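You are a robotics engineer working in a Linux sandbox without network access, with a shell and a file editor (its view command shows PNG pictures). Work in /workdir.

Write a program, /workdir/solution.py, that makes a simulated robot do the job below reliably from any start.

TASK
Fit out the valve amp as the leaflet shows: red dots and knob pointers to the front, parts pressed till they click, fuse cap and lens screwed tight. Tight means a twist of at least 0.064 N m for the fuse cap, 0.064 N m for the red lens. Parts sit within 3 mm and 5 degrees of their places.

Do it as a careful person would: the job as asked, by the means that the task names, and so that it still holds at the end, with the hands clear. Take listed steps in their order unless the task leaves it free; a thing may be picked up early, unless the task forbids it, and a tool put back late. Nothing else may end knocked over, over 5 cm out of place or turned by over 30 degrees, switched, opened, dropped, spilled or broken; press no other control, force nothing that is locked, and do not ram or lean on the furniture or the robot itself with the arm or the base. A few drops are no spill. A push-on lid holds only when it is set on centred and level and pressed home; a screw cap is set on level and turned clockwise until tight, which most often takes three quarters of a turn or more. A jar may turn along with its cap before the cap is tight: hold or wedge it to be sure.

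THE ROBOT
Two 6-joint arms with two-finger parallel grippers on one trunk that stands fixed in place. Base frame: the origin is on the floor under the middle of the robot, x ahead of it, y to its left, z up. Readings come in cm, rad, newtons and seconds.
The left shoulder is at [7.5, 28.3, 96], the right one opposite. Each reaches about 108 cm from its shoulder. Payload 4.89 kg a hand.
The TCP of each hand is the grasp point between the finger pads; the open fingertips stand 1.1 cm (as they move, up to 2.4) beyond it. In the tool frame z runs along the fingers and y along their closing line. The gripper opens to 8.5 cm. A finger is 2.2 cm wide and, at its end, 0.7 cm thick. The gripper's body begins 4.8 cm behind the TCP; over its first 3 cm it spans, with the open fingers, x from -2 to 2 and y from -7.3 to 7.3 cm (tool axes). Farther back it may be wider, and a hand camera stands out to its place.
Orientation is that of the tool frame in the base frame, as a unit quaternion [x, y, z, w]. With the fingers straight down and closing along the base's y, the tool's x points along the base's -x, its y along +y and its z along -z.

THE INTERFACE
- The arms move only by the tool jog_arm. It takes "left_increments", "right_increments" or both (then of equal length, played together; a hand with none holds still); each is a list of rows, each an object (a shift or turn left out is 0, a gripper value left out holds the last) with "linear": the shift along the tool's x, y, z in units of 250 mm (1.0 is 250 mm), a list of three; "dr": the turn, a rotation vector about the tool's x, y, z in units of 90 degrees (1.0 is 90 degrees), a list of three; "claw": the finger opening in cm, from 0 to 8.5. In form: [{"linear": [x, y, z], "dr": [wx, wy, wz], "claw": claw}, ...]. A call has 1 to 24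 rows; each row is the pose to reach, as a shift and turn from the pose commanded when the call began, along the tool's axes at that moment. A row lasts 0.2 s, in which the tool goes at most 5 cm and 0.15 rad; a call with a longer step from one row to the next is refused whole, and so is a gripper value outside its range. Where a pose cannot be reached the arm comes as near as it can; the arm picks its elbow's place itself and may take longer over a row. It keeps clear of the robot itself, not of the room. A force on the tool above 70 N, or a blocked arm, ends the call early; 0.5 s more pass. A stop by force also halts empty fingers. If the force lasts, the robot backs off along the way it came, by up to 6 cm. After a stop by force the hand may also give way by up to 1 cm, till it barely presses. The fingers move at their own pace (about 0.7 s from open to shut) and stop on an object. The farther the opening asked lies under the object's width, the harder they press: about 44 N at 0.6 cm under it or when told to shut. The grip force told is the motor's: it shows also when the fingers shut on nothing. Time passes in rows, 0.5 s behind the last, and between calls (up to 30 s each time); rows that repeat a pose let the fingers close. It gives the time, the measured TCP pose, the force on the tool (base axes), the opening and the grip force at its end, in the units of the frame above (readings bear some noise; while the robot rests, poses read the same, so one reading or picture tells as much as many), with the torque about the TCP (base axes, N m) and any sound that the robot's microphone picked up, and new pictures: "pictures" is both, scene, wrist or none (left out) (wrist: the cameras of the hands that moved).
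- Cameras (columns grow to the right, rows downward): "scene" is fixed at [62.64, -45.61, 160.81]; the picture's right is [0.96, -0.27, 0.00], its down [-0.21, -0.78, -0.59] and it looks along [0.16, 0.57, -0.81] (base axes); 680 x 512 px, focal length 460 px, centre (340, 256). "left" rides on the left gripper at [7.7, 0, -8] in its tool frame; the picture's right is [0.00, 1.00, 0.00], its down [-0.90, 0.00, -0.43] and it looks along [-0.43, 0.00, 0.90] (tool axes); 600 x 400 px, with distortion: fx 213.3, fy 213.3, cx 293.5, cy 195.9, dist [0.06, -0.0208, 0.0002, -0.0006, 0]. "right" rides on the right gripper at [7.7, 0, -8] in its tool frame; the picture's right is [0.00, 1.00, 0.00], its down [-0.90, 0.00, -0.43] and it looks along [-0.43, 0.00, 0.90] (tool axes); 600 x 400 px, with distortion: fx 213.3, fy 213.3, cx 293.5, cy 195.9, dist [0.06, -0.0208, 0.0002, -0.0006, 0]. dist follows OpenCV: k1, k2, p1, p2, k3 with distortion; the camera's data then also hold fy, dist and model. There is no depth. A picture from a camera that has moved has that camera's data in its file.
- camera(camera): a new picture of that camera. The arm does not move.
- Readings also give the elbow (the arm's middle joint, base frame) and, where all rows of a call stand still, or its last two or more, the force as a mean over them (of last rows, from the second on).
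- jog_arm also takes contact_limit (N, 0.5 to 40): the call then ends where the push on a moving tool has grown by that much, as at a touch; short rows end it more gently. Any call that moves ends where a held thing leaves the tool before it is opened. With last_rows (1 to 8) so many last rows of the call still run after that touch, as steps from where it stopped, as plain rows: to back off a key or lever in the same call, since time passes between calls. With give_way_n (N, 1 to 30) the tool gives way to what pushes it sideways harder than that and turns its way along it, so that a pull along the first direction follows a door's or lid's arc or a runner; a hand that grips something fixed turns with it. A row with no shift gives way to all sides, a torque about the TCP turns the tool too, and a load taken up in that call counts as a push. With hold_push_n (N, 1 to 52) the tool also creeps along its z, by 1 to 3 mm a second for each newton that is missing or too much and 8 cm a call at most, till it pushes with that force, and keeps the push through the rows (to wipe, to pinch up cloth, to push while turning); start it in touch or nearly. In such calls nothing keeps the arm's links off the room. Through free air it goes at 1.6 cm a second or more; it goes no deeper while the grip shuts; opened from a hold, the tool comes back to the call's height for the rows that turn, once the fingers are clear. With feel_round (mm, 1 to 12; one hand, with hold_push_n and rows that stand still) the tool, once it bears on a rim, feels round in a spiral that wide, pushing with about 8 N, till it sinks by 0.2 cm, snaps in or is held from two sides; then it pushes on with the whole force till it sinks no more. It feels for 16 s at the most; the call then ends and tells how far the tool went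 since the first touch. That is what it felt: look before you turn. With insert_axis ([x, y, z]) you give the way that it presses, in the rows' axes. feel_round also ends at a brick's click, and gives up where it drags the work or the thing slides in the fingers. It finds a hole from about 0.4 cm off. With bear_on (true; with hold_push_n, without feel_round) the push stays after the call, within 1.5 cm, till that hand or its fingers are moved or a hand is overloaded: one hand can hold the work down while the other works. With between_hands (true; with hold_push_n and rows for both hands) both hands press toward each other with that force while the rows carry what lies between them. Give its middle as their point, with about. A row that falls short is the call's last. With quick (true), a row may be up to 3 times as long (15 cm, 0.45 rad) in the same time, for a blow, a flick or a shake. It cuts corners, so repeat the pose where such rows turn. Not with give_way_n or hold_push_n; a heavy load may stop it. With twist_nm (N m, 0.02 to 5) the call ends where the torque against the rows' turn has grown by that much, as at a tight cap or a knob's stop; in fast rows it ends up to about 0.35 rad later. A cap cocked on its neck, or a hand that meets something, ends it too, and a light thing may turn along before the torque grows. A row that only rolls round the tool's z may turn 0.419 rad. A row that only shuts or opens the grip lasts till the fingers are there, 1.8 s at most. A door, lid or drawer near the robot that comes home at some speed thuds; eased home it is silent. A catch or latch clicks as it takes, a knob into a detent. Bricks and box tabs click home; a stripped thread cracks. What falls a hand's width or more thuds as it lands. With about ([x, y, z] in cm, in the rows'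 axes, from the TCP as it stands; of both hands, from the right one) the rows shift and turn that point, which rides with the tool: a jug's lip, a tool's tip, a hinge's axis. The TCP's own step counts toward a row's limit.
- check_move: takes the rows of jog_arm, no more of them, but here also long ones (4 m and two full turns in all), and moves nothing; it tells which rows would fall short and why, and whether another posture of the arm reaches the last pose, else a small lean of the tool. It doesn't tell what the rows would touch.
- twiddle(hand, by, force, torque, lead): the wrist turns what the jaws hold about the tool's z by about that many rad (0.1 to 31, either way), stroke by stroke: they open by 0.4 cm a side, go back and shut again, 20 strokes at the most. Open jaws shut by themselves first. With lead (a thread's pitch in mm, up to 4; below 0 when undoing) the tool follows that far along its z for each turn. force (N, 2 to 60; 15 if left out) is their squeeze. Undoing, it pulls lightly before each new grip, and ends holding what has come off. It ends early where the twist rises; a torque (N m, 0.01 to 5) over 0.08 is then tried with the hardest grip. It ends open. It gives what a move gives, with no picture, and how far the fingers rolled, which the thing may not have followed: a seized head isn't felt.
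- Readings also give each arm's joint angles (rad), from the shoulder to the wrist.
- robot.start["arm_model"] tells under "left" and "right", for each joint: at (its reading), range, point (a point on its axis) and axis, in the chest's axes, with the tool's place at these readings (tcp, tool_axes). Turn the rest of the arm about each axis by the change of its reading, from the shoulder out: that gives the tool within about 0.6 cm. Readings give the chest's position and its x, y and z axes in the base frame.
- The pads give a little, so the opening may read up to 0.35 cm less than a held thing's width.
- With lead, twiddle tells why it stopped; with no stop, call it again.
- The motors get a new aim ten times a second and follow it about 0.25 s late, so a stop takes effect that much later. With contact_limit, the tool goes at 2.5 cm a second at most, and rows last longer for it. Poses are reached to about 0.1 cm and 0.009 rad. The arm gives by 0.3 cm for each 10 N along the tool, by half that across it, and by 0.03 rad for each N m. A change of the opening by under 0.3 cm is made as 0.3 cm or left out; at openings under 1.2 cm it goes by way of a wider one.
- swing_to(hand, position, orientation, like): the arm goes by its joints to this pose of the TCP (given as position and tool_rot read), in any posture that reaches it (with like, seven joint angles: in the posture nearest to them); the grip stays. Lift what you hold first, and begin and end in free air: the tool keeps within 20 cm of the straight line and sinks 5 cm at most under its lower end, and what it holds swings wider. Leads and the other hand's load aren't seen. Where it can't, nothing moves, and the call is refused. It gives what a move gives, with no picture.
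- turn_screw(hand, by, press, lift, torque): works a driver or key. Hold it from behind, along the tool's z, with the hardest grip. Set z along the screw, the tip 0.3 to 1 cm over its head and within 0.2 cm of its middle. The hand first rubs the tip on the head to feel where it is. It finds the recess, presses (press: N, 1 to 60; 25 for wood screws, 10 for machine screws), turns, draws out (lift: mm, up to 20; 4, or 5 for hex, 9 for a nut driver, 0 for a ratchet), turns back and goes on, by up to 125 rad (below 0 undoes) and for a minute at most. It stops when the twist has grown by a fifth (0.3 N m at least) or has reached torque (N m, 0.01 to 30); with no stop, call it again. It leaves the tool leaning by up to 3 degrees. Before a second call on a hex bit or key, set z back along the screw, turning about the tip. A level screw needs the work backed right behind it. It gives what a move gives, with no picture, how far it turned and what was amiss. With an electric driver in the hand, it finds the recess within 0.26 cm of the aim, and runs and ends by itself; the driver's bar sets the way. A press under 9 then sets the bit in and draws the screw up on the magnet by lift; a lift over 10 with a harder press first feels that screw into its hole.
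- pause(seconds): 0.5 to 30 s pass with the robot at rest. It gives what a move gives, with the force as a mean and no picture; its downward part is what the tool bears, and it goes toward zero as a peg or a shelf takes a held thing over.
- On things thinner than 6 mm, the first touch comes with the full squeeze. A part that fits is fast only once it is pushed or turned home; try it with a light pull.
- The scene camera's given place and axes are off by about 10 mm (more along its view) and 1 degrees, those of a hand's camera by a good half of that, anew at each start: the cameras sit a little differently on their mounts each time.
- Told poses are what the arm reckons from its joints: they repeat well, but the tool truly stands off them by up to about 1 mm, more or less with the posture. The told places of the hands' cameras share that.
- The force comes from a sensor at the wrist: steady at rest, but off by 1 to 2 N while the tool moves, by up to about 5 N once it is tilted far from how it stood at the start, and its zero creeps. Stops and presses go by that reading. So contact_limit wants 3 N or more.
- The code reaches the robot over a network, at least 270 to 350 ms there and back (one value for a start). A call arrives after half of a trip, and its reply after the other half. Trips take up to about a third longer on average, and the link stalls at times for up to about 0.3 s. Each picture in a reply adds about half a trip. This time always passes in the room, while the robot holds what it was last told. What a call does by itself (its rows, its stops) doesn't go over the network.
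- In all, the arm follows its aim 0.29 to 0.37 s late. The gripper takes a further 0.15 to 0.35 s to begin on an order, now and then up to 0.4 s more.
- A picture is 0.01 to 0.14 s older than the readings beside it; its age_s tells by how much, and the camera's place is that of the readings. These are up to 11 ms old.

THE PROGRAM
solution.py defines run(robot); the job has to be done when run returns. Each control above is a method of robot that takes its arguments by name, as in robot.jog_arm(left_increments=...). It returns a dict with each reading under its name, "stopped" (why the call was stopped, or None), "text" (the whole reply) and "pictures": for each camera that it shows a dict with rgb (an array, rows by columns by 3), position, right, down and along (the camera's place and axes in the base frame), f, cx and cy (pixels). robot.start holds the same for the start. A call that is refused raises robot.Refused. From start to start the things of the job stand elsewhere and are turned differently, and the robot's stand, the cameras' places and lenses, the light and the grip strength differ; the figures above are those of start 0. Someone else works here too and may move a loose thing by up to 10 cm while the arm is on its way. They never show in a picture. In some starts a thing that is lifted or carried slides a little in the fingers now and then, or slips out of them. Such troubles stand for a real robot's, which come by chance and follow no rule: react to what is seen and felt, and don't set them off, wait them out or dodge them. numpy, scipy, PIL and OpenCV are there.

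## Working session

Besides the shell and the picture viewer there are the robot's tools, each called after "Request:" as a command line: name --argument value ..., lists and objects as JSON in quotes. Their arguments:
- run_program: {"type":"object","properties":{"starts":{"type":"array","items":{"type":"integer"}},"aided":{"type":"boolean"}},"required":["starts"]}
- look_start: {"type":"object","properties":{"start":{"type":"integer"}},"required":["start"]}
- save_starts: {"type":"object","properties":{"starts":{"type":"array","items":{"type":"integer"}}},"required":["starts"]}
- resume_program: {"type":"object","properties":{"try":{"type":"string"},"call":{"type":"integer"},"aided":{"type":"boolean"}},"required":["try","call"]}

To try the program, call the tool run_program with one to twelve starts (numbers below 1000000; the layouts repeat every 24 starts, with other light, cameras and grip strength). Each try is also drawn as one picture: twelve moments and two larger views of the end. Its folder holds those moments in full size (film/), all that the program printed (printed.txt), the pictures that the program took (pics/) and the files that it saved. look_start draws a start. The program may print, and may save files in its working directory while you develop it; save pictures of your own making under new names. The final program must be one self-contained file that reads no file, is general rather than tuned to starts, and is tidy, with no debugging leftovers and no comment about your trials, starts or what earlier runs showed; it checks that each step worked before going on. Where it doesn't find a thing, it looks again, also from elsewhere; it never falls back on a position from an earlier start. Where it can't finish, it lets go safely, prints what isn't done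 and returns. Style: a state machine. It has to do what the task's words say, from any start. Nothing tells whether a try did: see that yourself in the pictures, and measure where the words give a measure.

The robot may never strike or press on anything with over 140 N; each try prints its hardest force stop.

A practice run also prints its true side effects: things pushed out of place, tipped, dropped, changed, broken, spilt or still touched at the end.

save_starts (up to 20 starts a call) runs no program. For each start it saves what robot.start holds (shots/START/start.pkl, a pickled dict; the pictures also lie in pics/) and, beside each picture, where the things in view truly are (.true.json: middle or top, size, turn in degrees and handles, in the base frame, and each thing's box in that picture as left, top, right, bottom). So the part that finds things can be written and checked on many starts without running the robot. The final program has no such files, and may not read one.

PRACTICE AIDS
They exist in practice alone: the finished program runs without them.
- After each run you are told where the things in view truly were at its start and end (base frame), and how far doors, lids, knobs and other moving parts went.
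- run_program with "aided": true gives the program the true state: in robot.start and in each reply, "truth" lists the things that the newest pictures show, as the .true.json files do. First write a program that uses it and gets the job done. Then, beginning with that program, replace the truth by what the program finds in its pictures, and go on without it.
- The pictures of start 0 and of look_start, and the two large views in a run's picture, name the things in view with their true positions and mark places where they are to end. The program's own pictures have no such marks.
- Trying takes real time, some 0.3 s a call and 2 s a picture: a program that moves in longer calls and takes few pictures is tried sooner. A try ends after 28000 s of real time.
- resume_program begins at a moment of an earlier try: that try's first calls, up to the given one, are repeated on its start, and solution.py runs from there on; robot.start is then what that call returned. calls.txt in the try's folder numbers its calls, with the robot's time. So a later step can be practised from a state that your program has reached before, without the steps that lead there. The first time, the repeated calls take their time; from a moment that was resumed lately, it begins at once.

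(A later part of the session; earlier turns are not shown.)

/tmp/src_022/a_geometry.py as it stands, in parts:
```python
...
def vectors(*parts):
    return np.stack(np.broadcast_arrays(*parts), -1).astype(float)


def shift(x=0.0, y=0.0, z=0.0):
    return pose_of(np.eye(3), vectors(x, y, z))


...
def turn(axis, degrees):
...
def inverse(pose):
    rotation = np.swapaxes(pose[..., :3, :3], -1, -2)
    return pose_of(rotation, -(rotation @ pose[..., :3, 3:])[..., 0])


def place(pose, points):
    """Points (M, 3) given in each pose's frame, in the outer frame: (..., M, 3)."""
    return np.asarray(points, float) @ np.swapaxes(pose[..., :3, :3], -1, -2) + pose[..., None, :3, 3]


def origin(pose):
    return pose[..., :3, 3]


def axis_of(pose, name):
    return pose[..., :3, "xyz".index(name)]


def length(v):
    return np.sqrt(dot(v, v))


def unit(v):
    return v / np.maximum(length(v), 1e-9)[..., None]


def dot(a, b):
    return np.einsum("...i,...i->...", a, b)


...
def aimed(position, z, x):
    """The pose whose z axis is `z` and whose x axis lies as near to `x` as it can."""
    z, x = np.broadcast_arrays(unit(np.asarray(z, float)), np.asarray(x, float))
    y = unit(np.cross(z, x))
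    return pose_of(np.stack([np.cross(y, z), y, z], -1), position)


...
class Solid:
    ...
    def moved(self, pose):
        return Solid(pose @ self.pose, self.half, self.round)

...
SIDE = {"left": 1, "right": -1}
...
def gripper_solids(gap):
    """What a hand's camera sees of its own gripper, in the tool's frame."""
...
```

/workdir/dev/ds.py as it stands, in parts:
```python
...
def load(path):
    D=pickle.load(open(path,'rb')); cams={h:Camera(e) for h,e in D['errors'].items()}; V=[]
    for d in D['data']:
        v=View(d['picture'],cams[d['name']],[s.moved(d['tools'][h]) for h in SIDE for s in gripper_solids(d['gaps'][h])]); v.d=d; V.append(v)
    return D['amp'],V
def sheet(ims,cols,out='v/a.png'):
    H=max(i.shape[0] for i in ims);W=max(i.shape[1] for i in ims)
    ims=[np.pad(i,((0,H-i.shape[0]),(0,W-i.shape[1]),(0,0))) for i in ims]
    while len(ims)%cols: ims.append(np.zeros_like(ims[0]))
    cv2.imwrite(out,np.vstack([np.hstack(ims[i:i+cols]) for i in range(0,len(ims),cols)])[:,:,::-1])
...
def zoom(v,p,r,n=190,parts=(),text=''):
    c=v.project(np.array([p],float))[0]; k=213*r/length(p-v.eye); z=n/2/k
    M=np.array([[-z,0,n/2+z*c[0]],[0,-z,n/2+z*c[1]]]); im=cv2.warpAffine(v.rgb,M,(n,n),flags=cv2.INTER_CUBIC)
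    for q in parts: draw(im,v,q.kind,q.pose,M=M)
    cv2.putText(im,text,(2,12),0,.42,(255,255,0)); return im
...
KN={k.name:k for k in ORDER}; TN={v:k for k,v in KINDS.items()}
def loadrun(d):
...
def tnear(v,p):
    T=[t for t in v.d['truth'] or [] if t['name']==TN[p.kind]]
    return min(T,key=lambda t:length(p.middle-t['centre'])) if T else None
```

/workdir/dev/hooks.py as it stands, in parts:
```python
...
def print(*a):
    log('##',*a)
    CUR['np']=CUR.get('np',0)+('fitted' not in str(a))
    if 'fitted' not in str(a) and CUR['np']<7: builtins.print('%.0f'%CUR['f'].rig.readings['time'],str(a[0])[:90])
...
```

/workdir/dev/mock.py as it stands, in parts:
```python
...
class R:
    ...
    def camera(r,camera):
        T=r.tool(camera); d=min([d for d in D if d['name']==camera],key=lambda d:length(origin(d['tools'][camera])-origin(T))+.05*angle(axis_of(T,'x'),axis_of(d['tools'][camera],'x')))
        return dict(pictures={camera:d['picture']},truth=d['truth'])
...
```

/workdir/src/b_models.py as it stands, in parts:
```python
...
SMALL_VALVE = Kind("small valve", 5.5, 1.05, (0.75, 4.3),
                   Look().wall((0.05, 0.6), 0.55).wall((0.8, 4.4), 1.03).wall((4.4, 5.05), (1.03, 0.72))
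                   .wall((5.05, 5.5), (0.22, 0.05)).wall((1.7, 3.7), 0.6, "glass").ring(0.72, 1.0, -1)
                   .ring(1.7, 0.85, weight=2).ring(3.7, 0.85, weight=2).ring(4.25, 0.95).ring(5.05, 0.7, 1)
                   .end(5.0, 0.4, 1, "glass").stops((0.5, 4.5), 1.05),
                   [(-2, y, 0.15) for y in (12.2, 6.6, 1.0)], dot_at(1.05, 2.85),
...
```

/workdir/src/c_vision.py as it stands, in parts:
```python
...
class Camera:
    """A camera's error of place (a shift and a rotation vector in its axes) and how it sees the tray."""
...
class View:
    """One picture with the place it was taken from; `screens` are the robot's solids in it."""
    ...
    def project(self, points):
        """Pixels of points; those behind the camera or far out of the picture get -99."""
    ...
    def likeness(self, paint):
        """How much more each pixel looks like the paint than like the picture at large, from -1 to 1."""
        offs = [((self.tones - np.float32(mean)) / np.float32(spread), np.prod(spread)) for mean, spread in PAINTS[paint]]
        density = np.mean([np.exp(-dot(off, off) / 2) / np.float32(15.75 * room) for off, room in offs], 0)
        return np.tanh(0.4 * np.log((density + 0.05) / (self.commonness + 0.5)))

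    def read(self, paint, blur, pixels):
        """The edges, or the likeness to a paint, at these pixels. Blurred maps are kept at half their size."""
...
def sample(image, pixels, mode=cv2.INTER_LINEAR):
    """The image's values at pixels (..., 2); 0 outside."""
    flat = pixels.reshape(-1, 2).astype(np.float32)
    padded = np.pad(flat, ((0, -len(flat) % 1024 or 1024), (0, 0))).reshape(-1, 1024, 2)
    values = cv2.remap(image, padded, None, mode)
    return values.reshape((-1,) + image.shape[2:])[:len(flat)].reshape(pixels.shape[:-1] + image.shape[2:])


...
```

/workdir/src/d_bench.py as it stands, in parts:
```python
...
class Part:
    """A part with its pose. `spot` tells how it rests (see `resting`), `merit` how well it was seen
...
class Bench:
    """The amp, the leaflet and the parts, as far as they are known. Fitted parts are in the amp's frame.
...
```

View /workdir/v/a.png

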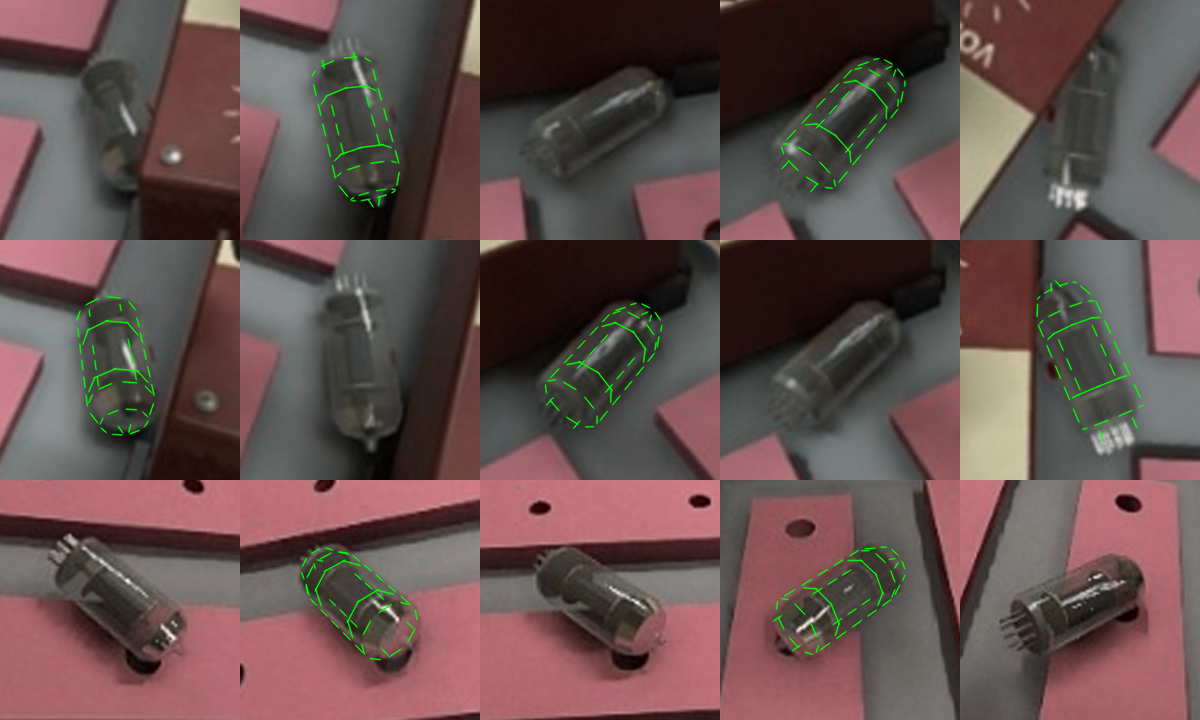

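```bash
cd /workdir && cat > dev/svset.py <<'E'
exec(open('dev/ds.py').read())
import os
OUT=[]
for d in sorted(glob.glob('runs/02[0-9]_start*')):
    if not os.path.exists(d+'/shots.pkl'): continue
    D,V=loadrun(d.split('/')[1]); groups=[]
    for v in V:
        x=v.d
        if x['state']=='inspect' and x['part'] and x['part'][0]=='small valve':
            if groups and x['time']-groups[-1][-1].d['time']<12 and groups[-1][-1] is prev: groups[-1].append(v)
            else: groups.append([v])
        prev=v
    for W in groups:
        x=W[0].d; p=Part(SMALL_VALVE,x['part'][1],x['part'][2]); t=tnear(W[-1],p)
        if t and length(p.middle-t['centre'])<3 and len(W)>1:
            OUT.append(dict(run=d[5:],time=x['time'],amp=x['amp'],part=x['part'],t=t,loose=x['loose'],fitted=x['fitted'],views=[dict(pic=v.d['picture'],name=v.d['name'],err=v.camera.error,grey=v.camera.grey,tools=v.d['tools'],gaps=v.d['gaps']) for v in W[:4]]))
pickle.dump(OUT,open('dev/svset.pkl','wb'))
print(len(OUT),[(o['run'][2:],int(o['time']),o['t']['yaw'],o['t']['tilt']) for o in OUT if o['t']['tilt']>20])
E
cat > dev/sveval.py <<'E'
exec(open('dev/ds.py').read()); np.set_printoptions(precision=2,suppress=True,linewidth=200)
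def mk(o):
    p=dict(o['pic']); p['rgb']=cv2.imdecode(p['rgb'],1)
    return View(p,Camera(o['err'],o['grey']),[s.moved(o['tools'][h]) for h in SIDE for s in gripper_solids(o['gaps'][h])],o['tools'][o['name']])
SV=pickle.load(open('dev/svset.pkl','rb'))
def setup(o):
    b=Bench(); b.amp=o['amp']; b.unseen=None; b.loose=[Part(KN[n],P,s) for n,P,s in o['loose']]; b.fitted=[Part(KN[n],P) for n,P in o['fitted']]
    p=min(b.loose,key=lambda q:length(origin(q.pose)-origin(o['part'][1])))
    return b,p,[mk(v) for v in o['views']],place(inverse(b.amp),[o['t']['centre']])[0]
E
python dev/svset.py; cat > /tmp/a.py <<'E'
exec(open('dev/sveval.py').read())
ims=[[],[],[]]
L=[o for o in SV if o['t']['tilt']>20]
for o,i in ((L[0],0),(L[0],1),(L[-1],0),(L[-2],1),(L[-3],2),(L[4],1)):
    b,p,W,c=setup(o); v=W[i]; rgb=v.rgb; T=o['t']['centre']
    ims[0].append(zoom(v,T,4,200)); lk=v.likeness('glass'); e=v.edges
    v.rgb=np.dstack([np.clip(127+127*lk,0,255).astype(np.uint8)]*3); ims[1].append(zoom(v,T,4,200))
    v.rgb=np.dstack([np.clip(255*length(e),0,255).astype(np.uint8)]*3); ims[2].append(zoom(v,T,4,200))
sheet(sum(ims,[]),6)
E
python /tmp/a.py
```

```text
60 [('2_start1', 995, -73.0, 91), ('2_start1', 1045, -46.0, 90), ('2_start1', 1087, -46.0, 90), ('2_start1', 1136, -46.0, 90), ('2_start1', 1210, 120.0, 90), ('2_start1', 1282, 93.0, 116), ('2_start1', 1346, -1.0, 90), ('2_start7', 925, 116.0, 90), ('2_start7', 972, 116.0, 90), ('2_start7', 1022, 115.0, 90), ('2_start7', 1066, 114.0, 90), ('2_start7', 1301, 113.0, 90), ('2_start7', 1373, 89.0, 90), ('2_start7', 1414, 89.0, 90)]
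```

View /workdir/v/a.png

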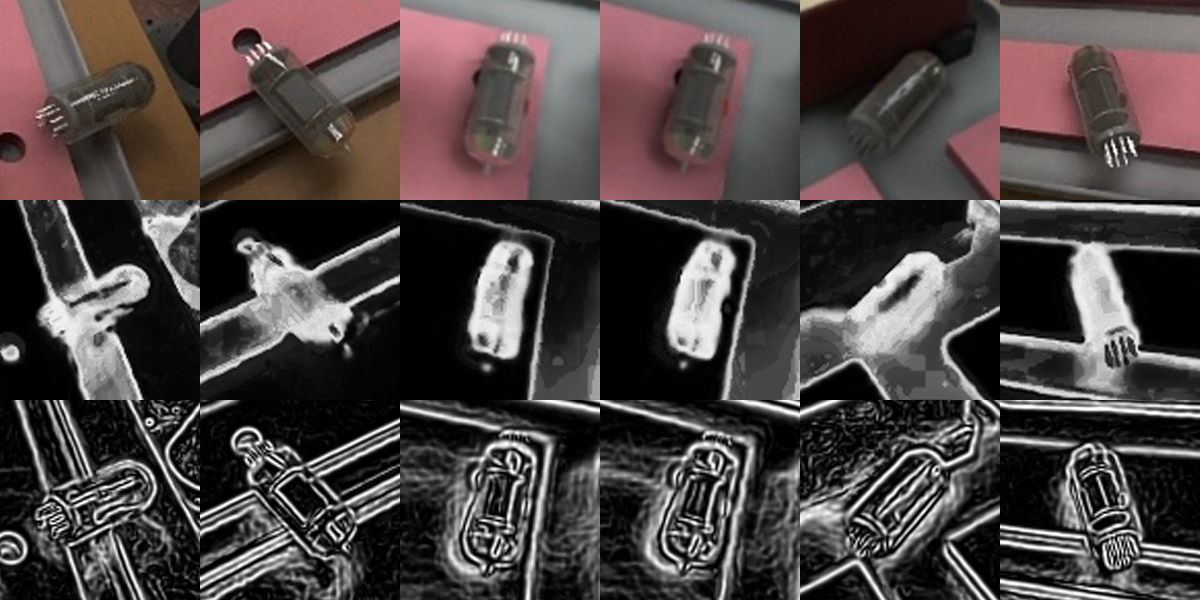

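```bash
cd /workdir && cat >> dev/sveval.py <<'E'
def truepose(o,flip=0):
    t=o['t']; return shift(*t['centre'])@turn('z',t['yaw']+90+180*flip)@turn('y',t['tilt'] if t['tilt']>20 else 0)@shift(z=-2.75)
def canon(v,P):
    F=aimed(origin(P),axis_of(P,'z'),v.eye-origin(P)); U,Z=np.meshgrid(np.arange(-2,2,.04),np.arange(6.5,-1,-.04))
    pts=place(F,vectors(0,U,Z).reshape(-1,3)); px=v.project(pts); d=v.project(pts+.1*axis_of(P,'z'))-px; x,y=d.T; e=sample(v.edges,px)
    al=((e[:,0]*(y*y-x*x)-e[:,1]*2*x*y)/(x*x+y*y+1e-9)).reshape(U.shape)
    return sample(v.rgb,px).reshape(U.shape+(3,)),al,sample(v.likeness('glass').astype(np.float32),px).reshape(U.shape),sample(v.tones,px)[:,0].reshape(U.shape),abs(dot(unit(v.eye-origin(P)),axis_of(P,'z')))
E
cat > /tmp/a.py <<'E'
exec(open('dev/sveval.py').read())
ims=[]
for i,o in enumerate(SV):
    if o['t']['tilt']>20:
        b,p,W,c=setup(o); R=min([canon(v,truepose(o)) for v in W],key=lambda r:r[4]); im=np.ascontiguousarray(R[0]); cv2.putText(im,str(i),(2,12),0,.45,(255,255,0)); ims.append(im)
sheet(ims,14)
E
python /tmp/a.py
```

```text
(no output)
```

View /workdir/v/a.png

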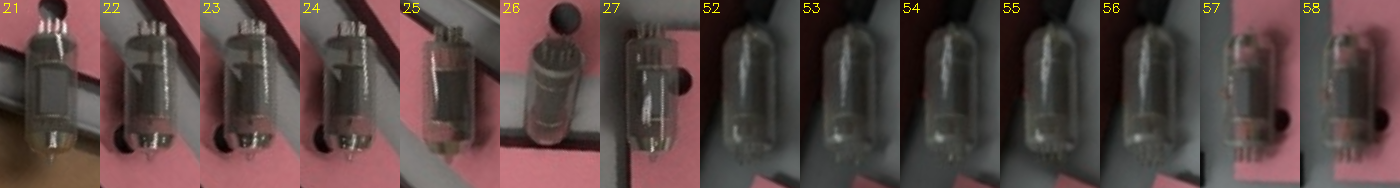

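```bash
cd /workdir && ls && wc -l src/*.py && cat build.sh && cat dev/sveval.py
```

```text
build.sh
dev
log.txt
pics
runs
shots
solution.py
src
start0
tools_list.py
v
   274 src/a_geometry.py
   280 src/b_models.py
   401 src/c_vision.py
   293 src/d_bench.py
   244 src/e_motion.py
   189 src/f_planning.py
   555 src/g_fitter.py
  2236 total
#!/bin/sh
# ./build.sh -> final file; ./build.sh dev [extra.py] -> with logging hooks
cd /workdir; cat src/[a-z]*.py > solution.py
[ "$1" = dev ] && cat dev/hooks.py $2 >> solution.py
python -c "import solution" && wc -l solution.py
exec(open('dev/ds.py').read()); np.set_printoptions(precision=2,suppress=True,linewidth=200)
def mk(o):
    p=dict(o['pic']); p['rgb']=cv2.imdecode(p['rgb'],1)
    return View(p,Camera(o['err'],o['grey']),[s.moved(o['tools'][h]) for h in SIDE for s in gripper_solids(o['gaps'][h])],o['tools'][o['name']])
SV=pickle.load(open('dev/svset.pkl','rb'))
def setup(o):
    b=Bench(); b.amp=o['amp']; b.unseen=None; b.loose=[Part(KN[n],P,s) for n,P,s in o['loose']]; b.fitted=[Part(KN[n],P) for n,P in o['fitted']]
    p=min(b.loose,key=lambda q:length(origin(q.pose)-origin(o['part'][1])))
    return b,p,[mk(v) for v in o['views']],place(inverse(b.amp),[o['t']['centre']])[0]
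def truepose(o,flip=0):
    t=o['t']; return shift(*t['centre'])@turn('z',t['yaw']+90+180*flip)@turn('y',t['tilt'] if t['tilt']>20 else 0)@shift(z=-2.75)
def canon(v,P):
    F=aimed(origin(P),axis_of(P,'z'),v.eye-origin(P)); U,Z=np.meshgrid(np.arange(-2,2,.04),np.arange(6.5,-1,-.04))
    pts=place(F,vectors(0,U,Z).reshape(-1,3)); px=v.project(pts); d=v.project(pts+.1*axis_of(P,'z'))-px; x,y=d.T; e=sample(v.edges,px)
    al=((e[:,0]*(y*y-x*x)-e[:,1]*2*x*y)/(x*x+y*y+1e-9)).reshape(U.shape)
    return sample(v.rgb,px).reshape(U.shape+(3,)),al,sample(v.likeness('glass').astype(np.float32),px).reshape(U.shape),sample(v.tones,px)[:,0].reshape(U.shape),abs(dot(unit(v.eye-origin(P)),axis_of(P,'z')))
```

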